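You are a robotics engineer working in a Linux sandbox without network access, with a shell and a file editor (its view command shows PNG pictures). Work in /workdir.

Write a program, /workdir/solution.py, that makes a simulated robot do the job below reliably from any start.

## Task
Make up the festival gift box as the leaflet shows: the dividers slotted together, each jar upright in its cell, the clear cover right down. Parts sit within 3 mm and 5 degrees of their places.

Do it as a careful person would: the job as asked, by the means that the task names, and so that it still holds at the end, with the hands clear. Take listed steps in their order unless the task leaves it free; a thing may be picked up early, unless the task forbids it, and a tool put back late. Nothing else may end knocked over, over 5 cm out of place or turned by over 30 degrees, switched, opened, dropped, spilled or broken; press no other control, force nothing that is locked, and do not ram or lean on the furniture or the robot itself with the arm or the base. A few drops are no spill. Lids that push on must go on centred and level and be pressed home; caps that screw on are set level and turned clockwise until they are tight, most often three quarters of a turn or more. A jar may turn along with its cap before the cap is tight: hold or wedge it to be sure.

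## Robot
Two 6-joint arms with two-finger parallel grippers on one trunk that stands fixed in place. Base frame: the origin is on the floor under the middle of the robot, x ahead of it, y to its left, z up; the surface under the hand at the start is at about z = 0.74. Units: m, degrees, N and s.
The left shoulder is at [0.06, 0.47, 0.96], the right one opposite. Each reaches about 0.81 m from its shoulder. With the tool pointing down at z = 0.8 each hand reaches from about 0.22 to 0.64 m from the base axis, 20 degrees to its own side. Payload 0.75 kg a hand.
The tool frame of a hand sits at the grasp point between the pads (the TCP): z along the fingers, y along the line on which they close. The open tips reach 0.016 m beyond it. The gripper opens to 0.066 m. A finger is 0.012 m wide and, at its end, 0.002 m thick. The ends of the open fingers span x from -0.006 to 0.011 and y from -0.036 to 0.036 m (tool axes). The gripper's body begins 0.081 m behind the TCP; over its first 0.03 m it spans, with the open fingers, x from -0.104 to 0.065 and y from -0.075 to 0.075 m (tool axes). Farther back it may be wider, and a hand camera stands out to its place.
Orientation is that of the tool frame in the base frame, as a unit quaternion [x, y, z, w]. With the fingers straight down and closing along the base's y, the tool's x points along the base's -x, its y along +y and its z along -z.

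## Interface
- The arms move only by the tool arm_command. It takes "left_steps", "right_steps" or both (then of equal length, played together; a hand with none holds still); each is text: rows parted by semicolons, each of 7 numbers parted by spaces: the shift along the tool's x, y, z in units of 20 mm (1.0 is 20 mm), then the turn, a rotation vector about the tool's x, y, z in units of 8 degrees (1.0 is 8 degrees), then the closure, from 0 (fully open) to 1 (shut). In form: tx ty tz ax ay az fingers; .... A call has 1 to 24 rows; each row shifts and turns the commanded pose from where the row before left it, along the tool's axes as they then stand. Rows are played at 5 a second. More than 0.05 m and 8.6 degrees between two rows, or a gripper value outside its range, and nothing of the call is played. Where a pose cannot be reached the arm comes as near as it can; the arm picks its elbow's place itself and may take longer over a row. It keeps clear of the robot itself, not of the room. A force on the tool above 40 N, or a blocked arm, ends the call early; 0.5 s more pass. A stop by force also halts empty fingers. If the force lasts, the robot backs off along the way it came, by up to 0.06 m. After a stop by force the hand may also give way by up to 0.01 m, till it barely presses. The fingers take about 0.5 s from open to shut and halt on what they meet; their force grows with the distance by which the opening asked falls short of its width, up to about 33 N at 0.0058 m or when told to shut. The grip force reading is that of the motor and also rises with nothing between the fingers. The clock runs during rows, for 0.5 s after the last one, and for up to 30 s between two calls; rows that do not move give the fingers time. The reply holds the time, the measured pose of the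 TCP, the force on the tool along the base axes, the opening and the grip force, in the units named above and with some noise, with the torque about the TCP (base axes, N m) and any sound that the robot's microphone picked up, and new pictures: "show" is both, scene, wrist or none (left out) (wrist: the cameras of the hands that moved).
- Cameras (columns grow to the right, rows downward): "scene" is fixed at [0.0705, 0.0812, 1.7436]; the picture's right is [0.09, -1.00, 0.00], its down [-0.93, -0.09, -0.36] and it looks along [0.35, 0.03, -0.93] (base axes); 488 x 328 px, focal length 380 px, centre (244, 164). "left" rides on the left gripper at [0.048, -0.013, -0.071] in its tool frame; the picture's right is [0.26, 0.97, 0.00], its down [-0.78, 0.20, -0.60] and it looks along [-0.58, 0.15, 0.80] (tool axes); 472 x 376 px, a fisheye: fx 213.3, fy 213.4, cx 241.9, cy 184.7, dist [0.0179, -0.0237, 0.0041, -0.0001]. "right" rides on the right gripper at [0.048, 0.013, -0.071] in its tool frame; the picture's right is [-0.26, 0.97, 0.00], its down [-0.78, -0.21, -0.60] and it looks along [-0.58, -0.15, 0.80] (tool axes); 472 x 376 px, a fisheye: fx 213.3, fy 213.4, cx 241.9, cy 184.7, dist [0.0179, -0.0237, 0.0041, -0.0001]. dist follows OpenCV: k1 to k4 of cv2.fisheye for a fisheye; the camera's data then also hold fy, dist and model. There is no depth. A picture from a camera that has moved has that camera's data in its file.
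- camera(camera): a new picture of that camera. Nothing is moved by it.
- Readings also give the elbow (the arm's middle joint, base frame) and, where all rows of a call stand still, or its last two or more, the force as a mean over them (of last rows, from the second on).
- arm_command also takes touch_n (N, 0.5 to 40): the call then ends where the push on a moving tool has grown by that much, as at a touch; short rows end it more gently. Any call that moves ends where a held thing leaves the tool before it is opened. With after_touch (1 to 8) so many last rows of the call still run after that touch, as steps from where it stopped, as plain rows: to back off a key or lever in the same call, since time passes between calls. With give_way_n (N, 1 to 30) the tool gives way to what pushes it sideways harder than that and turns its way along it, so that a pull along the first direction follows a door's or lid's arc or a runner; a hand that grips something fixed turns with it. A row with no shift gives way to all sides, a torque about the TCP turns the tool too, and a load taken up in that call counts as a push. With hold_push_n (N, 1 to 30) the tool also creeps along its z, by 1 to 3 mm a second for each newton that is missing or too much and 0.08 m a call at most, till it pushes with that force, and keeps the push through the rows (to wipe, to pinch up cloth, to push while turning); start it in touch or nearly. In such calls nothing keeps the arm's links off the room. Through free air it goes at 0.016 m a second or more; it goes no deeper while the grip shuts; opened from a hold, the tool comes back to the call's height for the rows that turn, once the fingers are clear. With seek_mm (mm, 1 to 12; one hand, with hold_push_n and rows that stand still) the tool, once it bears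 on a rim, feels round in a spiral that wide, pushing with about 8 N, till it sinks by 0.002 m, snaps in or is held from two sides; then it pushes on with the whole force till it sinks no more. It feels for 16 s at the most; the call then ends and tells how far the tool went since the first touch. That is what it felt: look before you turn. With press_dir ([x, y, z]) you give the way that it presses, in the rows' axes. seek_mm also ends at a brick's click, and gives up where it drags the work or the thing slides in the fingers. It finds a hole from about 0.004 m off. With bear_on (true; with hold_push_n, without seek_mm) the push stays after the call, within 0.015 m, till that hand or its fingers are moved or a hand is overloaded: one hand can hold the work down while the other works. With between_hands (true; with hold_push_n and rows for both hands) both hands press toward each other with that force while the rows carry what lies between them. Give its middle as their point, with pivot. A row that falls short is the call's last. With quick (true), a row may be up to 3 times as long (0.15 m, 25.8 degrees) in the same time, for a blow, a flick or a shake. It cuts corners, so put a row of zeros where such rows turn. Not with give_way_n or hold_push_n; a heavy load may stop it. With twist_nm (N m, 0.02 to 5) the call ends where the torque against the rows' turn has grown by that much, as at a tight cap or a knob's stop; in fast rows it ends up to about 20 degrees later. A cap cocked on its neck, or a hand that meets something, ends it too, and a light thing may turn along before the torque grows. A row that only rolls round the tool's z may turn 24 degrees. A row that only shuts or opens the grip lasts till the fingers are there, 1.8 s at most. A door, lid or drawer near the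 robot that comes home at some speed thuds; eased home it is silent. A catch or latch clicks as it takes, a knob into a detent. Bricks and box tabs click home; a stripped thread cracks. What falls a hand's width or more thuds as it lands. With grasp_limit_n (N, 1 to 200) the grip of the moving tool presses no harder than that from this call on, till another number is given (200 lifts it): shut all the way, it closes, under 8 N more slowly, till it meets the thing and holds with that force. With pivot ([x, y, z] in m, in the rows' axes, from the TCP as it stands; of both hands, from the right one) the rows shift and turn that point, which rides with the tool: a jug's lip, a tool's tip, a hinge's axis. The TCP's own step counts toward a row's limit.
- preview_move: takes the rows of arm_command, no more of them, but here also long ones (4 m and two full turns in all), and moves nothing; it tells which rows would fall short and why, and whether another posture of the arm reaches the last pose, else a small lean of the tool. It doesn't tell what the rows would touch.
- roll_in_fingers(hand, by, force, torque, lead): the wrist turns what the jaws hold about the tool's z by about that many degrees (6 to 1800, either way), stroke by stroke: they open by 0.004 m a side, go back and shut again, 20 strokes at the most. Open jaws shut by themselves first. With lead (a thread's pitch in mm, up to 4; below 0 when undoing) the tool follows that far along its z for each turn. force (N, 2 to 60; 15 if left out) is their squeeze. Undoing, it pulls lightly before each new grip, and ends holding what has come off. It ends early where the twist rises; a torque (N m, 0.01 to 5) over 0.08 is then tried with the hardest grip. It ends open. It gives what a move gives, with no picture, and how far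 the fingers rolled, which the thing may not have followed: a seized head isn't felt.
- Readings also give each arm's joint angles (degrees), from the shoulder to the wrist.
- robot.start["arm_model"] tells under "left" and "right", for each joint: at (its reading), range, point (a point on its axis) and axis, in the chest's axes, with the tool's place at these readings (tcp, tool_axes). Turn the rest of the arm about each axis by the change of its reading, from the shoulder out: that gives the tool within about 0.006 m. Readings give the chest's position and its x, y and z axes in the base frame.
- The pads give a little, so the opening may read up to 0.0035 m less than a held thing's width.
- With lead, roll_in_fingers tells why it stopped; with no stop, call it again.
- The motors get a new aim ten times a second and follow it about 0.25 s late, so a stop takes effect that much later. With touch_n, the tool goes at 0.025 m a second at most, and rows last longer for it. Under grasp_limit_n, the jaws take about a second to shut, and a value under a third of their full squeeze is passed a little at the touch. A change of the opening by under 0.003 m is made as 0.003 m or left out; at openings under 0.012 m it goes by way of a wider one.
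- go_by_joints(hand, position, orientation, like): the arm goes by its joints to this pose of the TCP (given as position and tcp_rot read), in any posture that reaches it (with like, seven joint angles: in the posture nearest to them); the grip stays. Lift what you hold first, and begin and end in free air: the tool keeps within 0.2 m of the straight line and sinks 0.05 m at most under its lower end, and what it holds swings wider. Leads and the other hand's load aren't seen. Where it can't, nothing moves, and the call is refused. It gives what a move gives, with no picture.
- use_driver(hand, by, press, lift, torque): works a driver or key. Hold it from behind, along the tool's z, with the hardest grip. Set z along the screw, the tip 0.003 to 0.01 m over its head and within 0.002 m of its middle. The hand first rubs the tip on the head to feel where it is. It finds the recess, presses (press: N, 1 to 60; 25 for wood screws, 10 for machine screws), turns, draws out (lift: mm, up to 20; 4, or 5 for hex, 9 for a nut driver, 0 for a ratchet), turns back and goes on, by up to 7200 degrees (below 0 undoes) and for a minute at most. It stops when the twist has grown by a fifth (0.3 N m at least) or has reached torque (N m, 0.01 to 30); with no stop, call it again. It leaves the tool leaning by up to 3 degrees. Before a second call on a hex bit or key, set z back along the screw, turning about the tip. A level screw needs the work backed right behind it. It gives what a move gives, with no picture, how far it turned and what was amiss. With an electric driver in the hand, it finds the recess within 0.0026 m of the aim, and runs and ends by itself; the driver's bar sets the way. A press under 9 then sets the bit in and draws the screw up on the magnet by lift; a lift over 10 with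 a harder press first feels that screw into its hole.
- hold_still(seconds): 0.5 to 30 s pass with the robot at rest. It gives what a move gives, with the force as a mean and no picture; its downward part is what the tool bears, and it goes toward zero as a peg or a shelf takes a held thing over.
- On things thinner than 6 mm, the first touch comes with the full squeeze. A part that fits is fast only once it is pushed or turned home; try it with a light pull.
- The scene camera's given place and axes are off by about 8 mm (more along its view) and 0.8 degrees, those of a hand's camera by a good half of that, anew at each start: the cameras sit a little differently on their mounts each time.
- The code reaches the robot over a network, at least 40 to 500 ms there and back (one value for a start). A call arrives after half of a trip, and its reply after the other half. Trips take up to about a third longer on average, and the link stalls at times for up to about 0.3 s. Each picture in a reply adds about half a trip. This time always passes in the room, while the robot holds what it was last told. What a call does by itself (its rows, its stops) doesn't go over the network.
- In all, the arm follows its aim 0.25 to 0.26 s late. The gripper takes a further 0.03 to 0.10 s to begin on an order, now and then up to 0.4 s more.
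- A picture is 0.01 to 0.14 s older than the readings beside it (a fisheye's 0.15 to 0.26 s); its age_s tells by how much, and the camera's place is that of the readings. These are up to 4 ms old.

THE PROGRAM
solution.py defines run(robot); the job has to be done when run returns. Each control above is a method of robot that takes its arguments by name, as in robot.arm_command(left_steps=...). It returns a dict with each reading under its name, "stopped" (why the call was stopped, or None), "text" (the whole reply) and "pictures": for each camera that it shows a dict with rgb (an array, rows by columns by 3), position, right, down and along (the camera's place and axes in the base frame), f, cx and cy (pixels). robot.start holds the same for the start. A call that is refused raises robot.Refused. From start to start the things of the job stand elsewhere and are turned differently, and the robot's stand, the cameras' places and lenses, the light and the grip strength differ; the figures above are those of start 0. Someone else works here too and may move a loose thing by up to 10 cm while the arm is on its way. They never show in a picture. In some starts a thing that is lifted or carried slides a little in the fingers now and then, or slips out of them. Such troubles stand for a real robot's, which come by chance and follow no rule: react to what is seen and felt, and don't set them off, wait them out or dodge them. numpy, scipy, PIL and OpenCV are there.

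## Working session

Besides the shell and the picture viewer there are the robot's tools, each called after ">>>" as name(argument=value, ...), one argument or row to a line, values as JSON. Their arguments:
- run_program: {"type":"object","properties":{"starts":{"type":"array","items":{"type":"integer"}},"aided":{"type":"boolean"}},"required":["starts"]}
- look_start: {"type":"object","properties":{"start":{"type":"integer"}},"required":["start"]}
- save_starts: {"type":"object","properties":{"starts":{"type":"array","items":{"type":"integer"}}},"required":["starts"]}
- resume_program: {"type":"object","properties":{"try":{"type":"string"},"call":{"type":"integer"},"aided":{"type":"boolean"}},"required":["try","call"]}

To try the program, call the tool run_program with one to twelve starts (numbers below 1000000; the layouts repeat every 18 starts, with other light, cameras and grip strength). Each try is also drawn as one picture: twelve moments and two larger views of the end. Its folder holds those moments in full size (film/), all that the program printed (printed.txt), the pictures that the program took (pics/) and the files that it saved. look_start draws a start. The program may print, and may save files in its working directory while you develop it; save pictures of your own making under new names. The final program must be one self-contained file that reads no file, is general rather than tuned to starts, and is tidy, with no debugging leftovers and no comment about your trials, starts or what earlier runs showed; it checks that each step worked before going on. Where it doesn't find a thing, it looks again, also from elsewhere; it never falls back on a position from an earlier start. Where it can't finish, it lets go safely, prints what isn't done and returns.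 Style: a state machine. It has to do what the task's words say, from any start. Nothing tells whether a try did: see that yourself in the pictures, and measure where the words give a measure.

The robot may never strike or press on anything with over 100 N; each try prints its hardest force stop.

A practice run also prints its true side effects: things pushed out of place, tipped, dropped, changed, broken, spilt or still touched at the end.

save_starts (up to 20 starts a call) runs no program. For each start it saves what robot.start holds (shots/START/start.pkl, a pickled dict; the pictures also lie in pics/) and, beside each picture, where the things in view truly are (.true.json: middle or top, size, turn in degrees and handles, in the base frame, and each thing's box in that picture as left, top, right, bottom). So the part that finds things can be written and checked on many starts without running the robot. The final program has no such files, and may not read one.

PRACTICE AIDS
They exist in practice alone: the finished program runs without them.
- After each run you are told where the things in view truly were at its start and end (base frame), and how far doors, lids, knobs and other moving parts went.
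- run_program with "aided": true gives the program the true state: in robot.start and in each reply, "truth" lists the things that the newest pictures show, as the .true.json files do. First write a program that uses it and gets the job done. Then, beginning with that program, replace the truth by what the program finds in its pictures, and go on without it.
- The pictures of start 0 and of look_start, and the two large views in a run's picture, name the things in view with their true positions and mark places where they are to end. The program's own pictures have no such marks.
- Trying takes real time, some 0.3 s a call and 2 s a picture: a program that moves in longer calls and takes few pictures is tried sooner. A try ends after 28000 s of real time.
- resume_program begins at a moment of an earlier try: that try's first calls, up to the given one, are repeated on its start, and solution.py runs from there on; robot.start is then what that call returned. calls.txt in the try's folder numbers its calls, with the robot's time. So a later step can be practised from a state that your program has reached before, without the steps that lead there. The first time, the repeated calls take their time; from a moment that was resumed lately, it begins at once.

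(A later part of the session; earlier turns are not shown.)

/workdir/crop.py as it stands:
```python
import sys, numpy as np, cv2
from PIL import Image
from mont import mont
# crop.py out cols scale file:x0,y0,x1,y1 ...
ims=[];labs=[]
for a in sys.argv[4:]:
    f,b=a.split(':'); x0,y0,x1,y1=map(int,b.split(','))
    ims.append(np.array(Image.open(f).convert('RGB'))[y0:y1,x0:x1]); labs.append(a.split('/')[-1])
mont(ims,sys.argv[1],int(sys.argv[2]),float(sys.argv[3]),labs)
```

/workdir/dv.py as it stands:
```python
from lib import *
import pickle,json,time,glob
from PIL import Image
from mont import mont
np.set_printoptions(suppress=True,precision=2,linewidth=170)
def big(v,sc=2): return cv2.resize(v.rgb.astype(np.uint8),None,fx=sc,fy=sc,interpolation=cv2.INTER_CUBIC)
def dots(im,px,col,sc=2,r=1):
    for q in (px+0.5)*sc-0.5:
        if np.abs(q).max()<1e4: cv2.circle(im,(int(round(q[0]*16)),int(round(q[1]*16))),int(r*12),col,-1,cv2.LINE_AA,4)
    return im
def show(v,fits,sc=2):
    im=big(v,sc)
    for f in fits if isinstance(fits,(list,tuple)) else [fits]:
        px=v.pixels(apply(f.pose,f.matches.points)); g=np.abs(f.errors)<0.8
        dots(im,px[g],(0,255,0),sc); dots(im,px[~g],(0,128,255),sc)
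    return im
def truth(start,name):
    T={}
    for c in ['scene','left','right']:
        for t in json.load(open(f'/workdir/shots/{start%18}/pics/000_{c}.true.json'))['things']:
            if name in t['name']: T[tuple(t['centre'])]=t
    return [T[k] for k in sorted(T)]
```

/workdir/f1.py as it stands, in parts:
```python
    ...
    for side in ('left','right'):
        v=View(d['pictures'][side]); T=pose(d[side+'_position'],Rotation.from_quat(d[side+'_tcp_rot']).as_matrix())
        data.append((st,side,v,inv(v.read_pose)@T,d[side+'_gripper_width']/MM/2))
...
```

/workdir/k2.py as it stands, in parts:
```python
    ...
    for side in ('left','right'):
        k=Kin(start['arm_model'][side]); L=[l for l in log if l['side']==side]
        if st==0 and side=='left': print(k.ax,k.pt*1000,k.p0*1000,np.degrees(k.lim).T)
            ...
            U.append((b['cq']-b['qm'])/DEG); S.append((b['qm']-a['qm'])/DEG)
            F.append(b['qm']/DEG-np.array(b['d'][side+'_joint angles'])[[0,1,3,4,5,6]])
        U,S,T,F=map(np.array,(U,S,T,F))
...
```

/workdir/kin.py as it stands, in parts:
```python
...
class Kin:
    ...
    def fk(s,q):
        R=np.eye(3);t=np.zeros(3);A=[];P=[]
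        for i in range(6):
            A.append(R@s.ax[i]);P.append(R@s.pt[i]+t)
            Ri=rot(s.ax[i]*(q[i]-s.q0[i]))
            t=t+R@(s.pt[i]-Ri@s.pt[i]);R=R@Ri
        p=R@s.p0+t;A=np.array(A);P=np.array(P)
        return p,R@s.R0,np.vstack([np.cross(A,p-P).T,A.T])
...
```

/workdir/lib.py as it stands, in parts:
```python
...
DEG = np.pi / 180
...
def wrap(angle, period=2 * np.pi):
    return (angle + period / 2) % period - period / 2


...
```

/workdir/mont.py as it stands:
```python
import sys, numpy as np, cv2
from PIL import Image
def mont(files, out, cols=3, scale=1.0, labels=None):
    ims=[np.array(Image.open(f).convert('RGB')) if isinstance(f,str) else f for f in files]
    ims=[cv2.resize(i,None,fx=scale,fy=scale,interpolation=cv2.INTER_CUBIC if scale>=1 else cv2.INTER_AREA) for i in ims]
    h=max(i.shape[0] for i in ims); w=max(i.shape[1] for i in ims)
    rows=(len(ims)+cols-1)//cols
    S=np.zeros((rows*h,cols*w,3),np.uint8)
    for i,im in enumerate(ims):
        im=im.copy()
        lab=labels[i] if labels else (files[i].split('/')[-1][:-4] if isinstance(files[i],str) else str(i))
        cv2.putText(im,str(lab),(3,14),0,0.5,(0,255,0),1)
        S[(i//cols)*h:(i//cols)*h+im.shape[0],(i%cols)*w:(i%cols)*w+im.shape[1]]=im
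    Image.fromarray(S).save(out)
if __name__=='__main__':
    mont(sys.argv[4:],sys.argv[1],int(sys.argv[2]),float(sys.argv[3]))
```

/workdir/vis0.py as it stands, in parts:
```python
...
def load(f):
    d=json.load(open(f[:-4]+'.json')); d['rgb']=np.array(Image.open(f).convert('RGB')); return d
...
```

```bash
cd /workdir; cat > k3.py <<'E'
from dv import *
from scipy.optimize import least_squares
ims=[]
for st in (0,4):
    log,out,start=pickle.load(open(f'runs/009_start{st}/log.pkl','rb'))
    for side,a,b,_,_ in out:
        L=log[a-1:b]
        q=np.array([l['qm'] for l in L])/DEG; c=np.array([l['cq'] for l in L])/DEG; t=np.array([l['d']['t'] for l in L])
        u=c[1:]-q[:-1]; dq=np.diff(q,axis=0); T=np.diff(t)
        print(st,side,'q',q[0],'rest',c[0]-q[0],'T',np.unique(T.round(0)))
        im=np.full((260,1500,3),255,np.uint8)
        for j in range(6):
            def model(p):
                u0,w,tau=p; e=u[:,j]-u0; sl=np.sign(e)*np.maximum(np.abs(e)-w,0)
                return sl+(e-sl)*(1-np.exp(-(T-0.4)/tau))
            r=least_squares(lambda p:model(p)-dq[:,j],[c[0,j]-q[0,j],[0.2,1.1,.6,.3,.3,.3][j],15],bounds=([-3,0,0.5],[3,3,200]),loss='soft_l1',f_scale=0.03)
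            print('    j',j,r.x,'rms',np.std(r.fun).round(3),np.median(np.abs(r.fun)).round(3))
            W=[0.3,1.3,0.7,0.4,0.4,0.4][j]
            cv2.line(im,(j*250,130),(j*250+240,130),(200,200,200)); cv2.line(im,(j*250+125,0),(j*250+125,260),(200,200,200))
            for x,y,tt in zip(u[:,j],dq[:,j],T): cv2.circle(im,(int(j*250+125+(x-r.x[0])/W*55),int(130-y/W*120)),2,(255,0,0) if tt<1.5 else (0,160,0) if tt<2.5 else (0,0,255),-1)
        ims.append(im)
mont(ims,'v/a.png',1,1)
E
python3 k3.py
```

```text
0 right q [56.08 34.5  76.8  -1.24 59.22  6.74] rest [ 0.03 -0.21 -0.07  0.01 -0.13 -0.14] T [1. 2. 3.]
    j 0 [ 0.08  0.17 13.26] rms 0.066 0.023
    j 1 [-0.24  1.19 54.97] rms 0.062 0.03
    j 2 [-0.15  0.52 10.79] rms 0.175 0.08
    j 3 [-0.09  0.15 11.6 ] rms 0.13 0.086
    j 4 [-0.08  0.24 93.91] rms 0.161 0.101
    j 5 [0.16 0.37 3.03] rms 0.158 0.099
0 left q [56.13 35.24 75.3  -1.41 59.94  6.69] rest [-0.02 -0.97  1.46  0.18 -0.86 -0.1 ] T [1. 2. 3.]
    j 0 [-0.08  0.24 12.64] rms 0.049 0.028
    j 1 [-0.84  1.1  44.18] rms 0.087 0.033
    j 2 [0.32 0.5  6.26] rms 0.221 0.086
    j 3 [  0.28   0.09 200.  ] rms 0.109 0.069
    j 4 [-0.34  0.16 46.52] rms 0.213 0.163
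    j 5 [-0.09  0.26  5.68] rms 0.168 0.116
4 right q [56.2  34.1  77.04 -1.4  58.77  7.04] rest [-0.09  0.16 -0.25  0.17  0.29 -0.43] T [1. 2. 3.]
    j 0 [ 0.03  0.12 12.37] rms 0.063 0.027
    j 1 [-0.27  2.66 20.97] rms 0.161 0.04
    j 2 [-0.01  0.51  5.72] rms 0.13 0.076
    j 3 [0.03 0.13 8.73] rms 0.159 0.117
    j 4 [ -0.13   0.11 200.  ] rms 0.195 0.11
    j 5 [-0.1   0.53  3.53] rms 0.184 0.127
4 left q [56.19 34.65 76.5  -1.87 59.56  6.98] rest [-0.08 -0.38  0.25  0.65 -0.48 -0.37] T [1. 2. 3.]
    j 0 [-0.07  0.14  4.96] rms 0.05 0.024
    j 1 [-1.03  1.23 53.38] rms 0.08 0.049
    j 2 [0.05 0.43 4.81] rms 0.159 0.09
    j 3 [  0.66   0.06 186.33] rms 0.115 0.067
    j 4 [-0.21  0.18  2.63] rms 0.171 0.123
    j 5 [-0.28  0.21 10.45] rms 0.142 0.084
```

View /workdir/v/a.png

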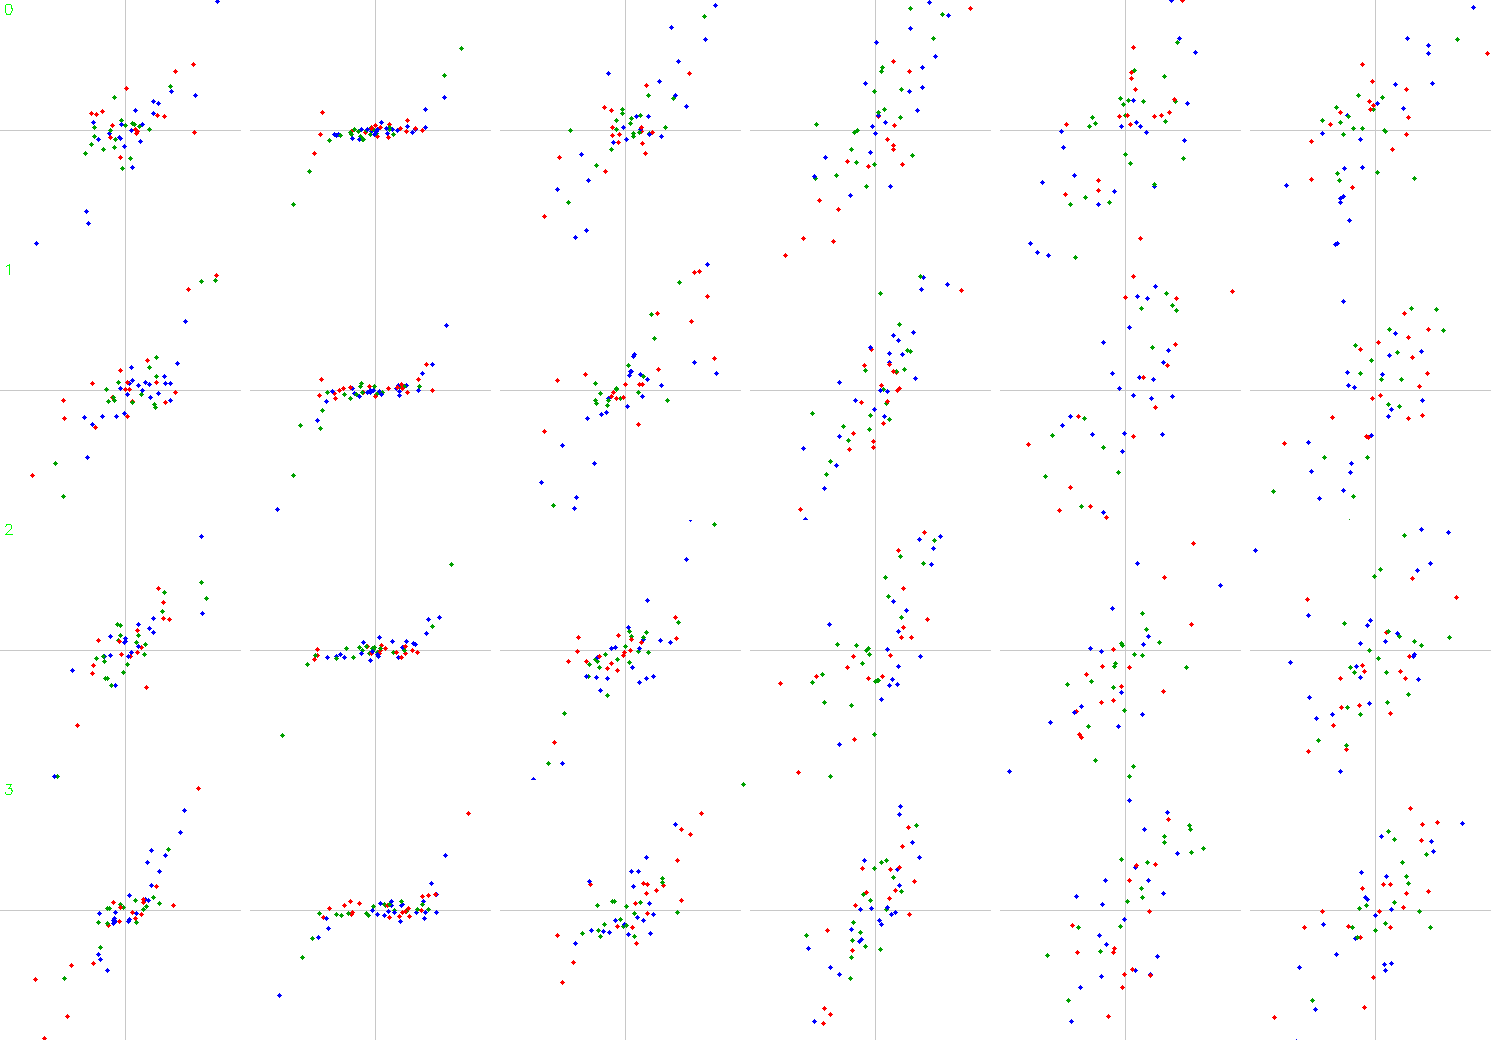

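```bash
cd /workdir; cat > k4.py <<'E'
from dv import *
from kin import Kin
from scipy.optimize import least_squares
for st in (0,4):
    log,out,start=pickle.load(open(f'runs/009_start{st}/log.pkl','rb'))
    for side,a,b,_,_ in out:
        L=log[a-1:b]; k=Kin(start['arm_model'][side]); J=k.fk(L[0]['qm'])[2]
        q=np.array([l['qm'] for l in L])/DEG; c=np.array([l['cq'] for l in L])/DEG; t=np.array([l['d']['t'] for l in L])
        u=c[1:]-q[:-1]; dq=np.diff(q,axis=0); T=np.diff(t)[:,None]
        def model(p):
            u0,w,tau=p.reshape(3,6); e=u-u0; sl=np.sign(e)*np.maximum(np.abs(e)-w,0)
            return sl+(e-sl)*(1-np.exp(-(T-0.4)/tau))
        Wt=np.array([1e3,1e3,1e3,200,200,200])
        f=lambda p:((model(p)-dq)*DEG@J.T*Wt)
        r=least_squares(lambda p:f(p).ravel(),np.r_[c[0]-q[0],[0.2,1.1,.5,.2,.2,.3],[15]*6],bounds=(np.repeat([-3,0,0.5],6),np.repeat([3,3,200],6)),loss='soft_l1',f_scale=0.3)
        print(st,side,r.x.reshape(3,6).tolist().__len__(),np.std(f(r.x),0),np.std(f(r.x)[:20],0))
        if st==0 and side=='right':
            for i in range(14): l=L[i+1]; print(T[i].round(1),'cmd',(l['cp']-L[0]['cp'])*1e3,'got',(np.array(l['d'][side+'_position'])-L[0]['cp'])*1e3,'cq',c[i+1]-c[0],'j',np.array(l['d'][side+'_joint angles'])[[0,1,3,4,5,6]])
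print(L[5]['d']['text'])
E
python3 k4.py
```

```text
0 right 3 [0.57 0.6  0.67 0.47 0.43 0.37] [0.29 0.29 0.26 0.34 0.31 0.24]
[1.] cmd [ 1.44  1.31 -0.65] got [-0.3 -1.  -2.2] cq [-0.02  0.29 -0.35 -0.08 -0.14 -0.16] j [56.1 34.4 76.9 -1.2 59.1  6.8]
[0.9] cmd [-1.05 -1.38 -3.68] got [ 0.  -1.  -2.1] cq [-0.03  0.22  0.3   0.14 -0.07  0.01] j [56.1 34.4 76.8 -1.3 59.2  6.8]
[0.9] cmd [-0.66  0.73  5.04] got [ 0.  -1.  -1.9] cq [ 0.11 -0.61  0.12 -0.03  0.02 -0.14] j [56.1 34.4 76.8 -1.4 59.2  6.7]
[1.7] cmd [-1.13 -1.17 -3.76] got [ 0.1 -1.2 -2.1] cq [ 0.08  0.28  0.21 -0.16  0.01  0.15] j [56.1 34.4 76.9 -1.4 59.2  6.7]
[1.7] cmd [2.07 1.82 6.95] got [-0.4 -0.9 -1.7] cq [-0.12 -0.6  -0.23  0.15 -0.16 -0.03] j [56.  34.4 76.9 -1.  59.1  6.4]
[1.7] cmd [1.12 0.45 4.41] got [-0.1 -1.2 -1.3] cq [-0.03 -0.39 -0.15 -0.14  0.11 -0.03] j [56.  34.3 76.9 -1.1 59.2  6.4]
[3.3] cmd [ 0.21  0.83 -1.1 ] got [ 0.5 -0.3 -0.8] cq [ 0.04  0.21 -0.14 -0.02 -0.11 -0.17] j [56.  34.3 76.8 -1.  59.   6.4]
[0.9] cmd [0.45 1.95 3.44] got [ 0.7 -0.7 -0.7] cq [ 0.12 -0.27 -0.15 -0.15 -0.19  0.07] j [56.  34.3 76.8 -1.2 59.1  6.5]
[3.3] cmd [-1.05  0.63  2.08] got [ 0.2 -0.4 -0.6] cq [ 0.12 -0.26  0.06  0.03  0.05  0.18] j [56.  34.3 76.8 -1.1 59.1  6.5]
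[1.7] cmd [0.03 1.46 5.16] got [-0.4 -0.7 -0.4] cq [ 0.06 -0.52 -0.06  0.08 -0.03 -0.18] j [56.1 34.3 76.8 -1.1 59.2  6.5]
[0.9] cmd [ 1.02 -1.77  3.14] got [-0.1 -1.  -1.3] cq [-0.14 -0.47  0.2  -0.19  0.15  0.02] j [56.1 34.3 77.  -1.3 58.9  6.6]
[1.] cmd [-0.89  0.96  1.36] got [-0.6 -0.7 -1.4] cq [ 0.12 -0.16  0.03  0.06 -0.06  0.03] j [56.1 34.3 77.  -1.2 58.9  6.5]
[0.9] cmd [-1.36 -0.36 -5.07] got [-1.3 -0.2 -1.1] cq [ 0.07  0.5   0.09  0.1  -0.06 -0.09] j [56.1 34.3 77.  -1.1 59.   6.6]
[3.3] cmd [ 0.31  1.74 -2.64] got [-0.7  0.8  0.1] cq [ 0.08  0.5  -0.34 -0.   -0.17  0.11] j [56.2 34.3 76.7 -1.2 59.1  6.6]
0 left 3 [0.58 0.65 0.94 0.58 0.38 0.45] [0.46 0.65 0.99 0.52 0.28 0.31]
4 right 3 [0.43 0.47 0.49 0.51 0.42 0.46] [0.44 0.47 0.3  0.57 0.39 0.54]
4 left 3 [0.43 0.4  0.59 0.49 0.31 0.46] [0.26 0.3  0.36 0.42 0.32 0.34]
t: 266.4
left_position: [0.3601, 0.032, 0.8664]
left_tcp_rot: [0.42, 0.904, -0.029, 0.077]
left_ft_force: [-0.1, 0.2, 1.7]
left_mean force: [-0.47, 0.36, 1.46]
left_moment: [-0.09, -0.09, -0.03]
left_gripper_width: 0.066
left_gripper_force: 0.1
left_joint angles: [56.2, 34.7, 0.0, 76.7, -2.0, 59.4, 7.2]
left_elbow: [0.1821, 0.2869, 1.1729]
right_position: [0.2801, -0.3295, 0.9711]
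right_tcp_rot: [-0.001, 1.0, 0.006, -0.001]
right_ft_force: [1.7, 0.6, 0.2]
right_mean force: [0.52, 0.5, -0.34]
right_moment: [-0.02, -0.01, 0.0]
right_gripper_width: 0.066
right_gripper_force: 0.0
right_joint angles: [32.1, -15.9, 0.0, 124.2, 0.7, 71.4, 31.7]
right_elbow: [0.039, -0.4828, 1.2651]
left joints allow a turn about the tool's z of: [180.0, -160.0]
chest position: [-0.0001, 0.0, 0.96]
chest axes: [[1.0, 0.0, 0.0], [0.0, 1.0, 0.0], [0.0, 0.0, 1.0]]
```

```bash
cd /workdir; ls runs/003_start0/pics/*.png runs/006_start0/pics/*.png runs/007_start0/pics/*.png | sed 's/.*runs.//; s/_start0.pics//; s/.png//' | tr '\n' ' '; python3 mont.py v/a.png 4 0.8 $(ls runs/003_start0/pics/*_right.png runs/003_start0/pics/*_left.png| grep -v 000_ | head -12) $(ls runs/007_start0/pics/03[2-5]*.png | head -4)
python3 - <<'E'
from dv import *
for s in range(18):
    d=pickle.load(open(f'shots/{s}/start.pkl','rb'))
    f=lambda n:[(round(t['centre'][0]*1e3),round(t['centre'][1]*1e3),round(wrap(t['yaw'],90))) for t in truth(s,n)]
    J=np.array([t['centre'] for t in truth(s,' jar')])
    print(s,'box',f('gift box'),'board',f('board'),'tray',f('tray'),len(J),'cover',f('cover'),d['chest position'])
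E
```

```text
003/000_left 003/000_right 003/000_scene 003/001_left 003/002_left 003/005_right 003/005_scene 003/006_right 003/007_right 003/008_right 003/010_right 003/010_scene 003/011_right 003/012_right 003/013_right 003/015_right 003/016_right 003/019_right 003/020_right 003/022_right 003/022_scene 003/023_right 003/023_scene 006/000_left 006/000_right 006/000_scene 006/002_left 006/003_left 006/005_left 006/006_left 006/006_scene 006/007_left 006/007_scene 006/009_left 006/009_scene 006/011_scene 006/012_right 006/013_right 006/014_right 006/016_right 006/017_right 006/019_right 006/021_right 006/023_right 006/025_right 006/026_right 006/027_right 007/030_right 007/032_right 007/033_right 007/033_scene 007/034_right 007/034_scene 007/035_right 007/037_left 007/039_left 007/040_left 007/040_scene 007/041_left 007/041_scene 007/043_left 007/043_scene 007/045_right 007/047_left 007/047_scene 007/048_left 007/048_scene 0 box [(461, 48, 0)] board [(431, -218, 0)] tray [] 9 cover [(514, -223, 7)] [-0.0001, -0.0001, 0.96]
1 box [(469, 44, 0)] board [] tray [(421, 275, 0)] 9 cover [(502, -228, -13)] [-0.0, -0.0001, 0.9599]
2 box [(484, 145, 1)] board [(428, -114, 1)] tray [] 9 cover [(519, -199, 11)] [-0.0001, 0.0001, 0.9598]
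3 box [(463, 83, -2)] board [(432, -164, 8)] tray [] 9 cover [(504, -154, 8)] [-0.0001, -0.0, 0.9601]
4 box [(474, 37, 11)] board [] tray [(382, 282, -2)] 9 cover [(504, -225, -1)] [-0.0001, 0.0, 0.96]
5 box [(544, 41, -20)] board [] tray [(452, 296, -3)] 9 cover [(571, -201, 4)] [0.0, -0.0002, 0.96]
6 box [(498, 37, -17)] board [(434, -244, 1)] tray [] 9 cover [(507, -243, 1)] [0.0001, -0.0001, 0.96]
7 box [(461, 75, 4)] board [] tray [(402, 327, 2)] 9 cover [(493, -250, -3)] [0.0, 0.0001, 0.9598]
8 box [(488, 42, 26)] board [] tray [(426, 300, 0)] 9 cover [(506, -212, 1)] [-0.0001, 0.0, 0.96]
9 box [(533, 61, 5)] board [(484, -206, 9)] tray [] 9 cover [(556, -195, 9)] [-0.0, 0.0003, 0.9601]
10 box [(470, 41, 9)] board [] tray [(386, 286, 3)] 9 cover [(516, -245, -13)] [0.0001, 0.0001, 0.96]
11 box [(538, 42, -2)] board [] tray [(444, 299, 3)] 9 cover [(569, -270, -16)] [0.0, -0.0001, 0.96]
12 box [(485, 99, 9)] board [] tray [(426, 350, 0)] 9 cover [(480, -268, -3)] [-0.0, -0.0001, 0.96]
13 box [(456, 40, 0)] board [] tray [(424, 279, 1)] 9 cover [(506, -189, -2)] [0.0001, 0.0001, 0.9599]
14 box [(493, 9, -1)] board [] tray [(402, 293, 0)] 9 cover [(540, -306, -2)] [0.0003, 0.0001, 0.9601]
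15 box [(517, 46, 4)] board [(484, -231, -5)] tray [] 9 cover [(557, -237, -5)] [0.0001, 0.0001, 0.9598]
16 box [(495, 90, -21)] board [] tray [(389, 353, 2)] 9 cover [(525, -238, 0)] [-0.0, 0.0002, 0.9599]
17 box [(514, 80, -5)] board [(481, -160, 0)] tray [] 9 cover [(554, -160, 0)] [0.0, -0.0, 0.96]
```

View /workdir/v/a.png

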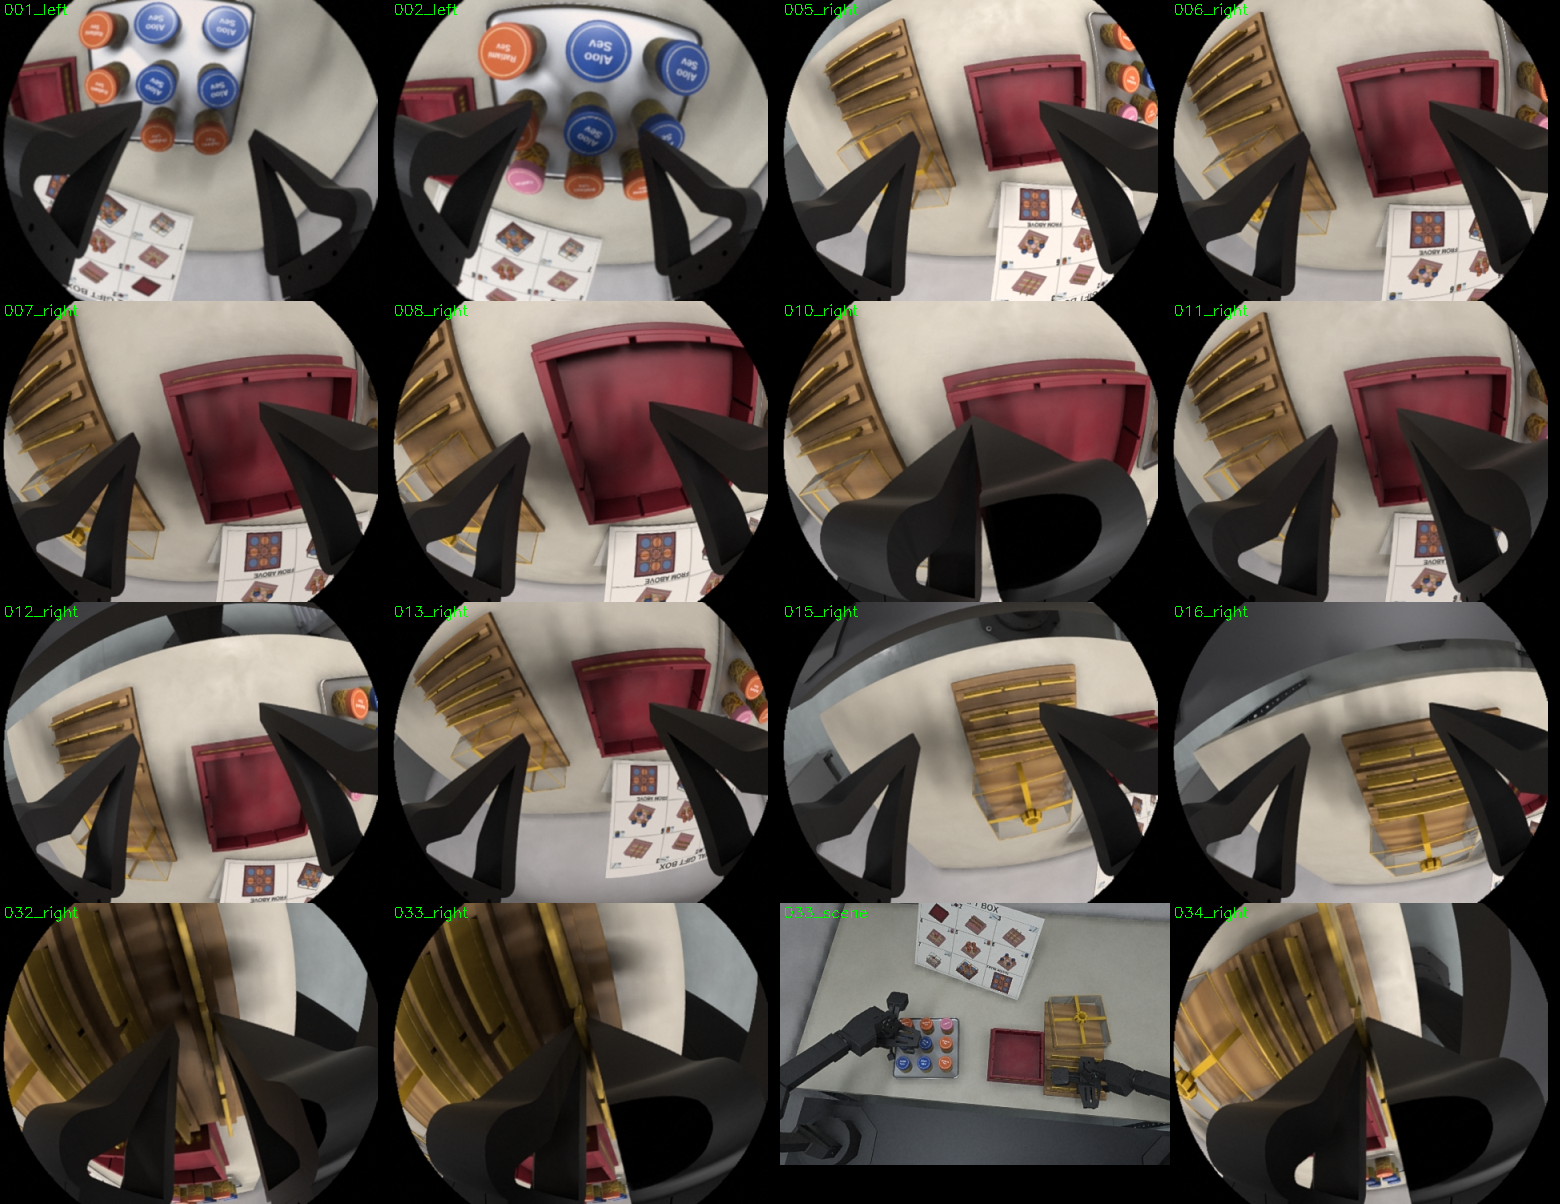

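```bash
cd /workdir; python3 crop.py v/a.png 3 2.6 runs/007_start0/pics/034_right.png:170,0,370,376 runs/007_start0/pics/035_right.png:170,0,370,376 runs/007_start0/pics/045_right.png:170,0,370,376;  python3 crop.py v/b.png 2 2.6 runs/007_start0/pics/030_right.png:60,20,360,300 runs/006_start0/pics/027_right.png:60,20,360,300
```

```text
(no output)
```

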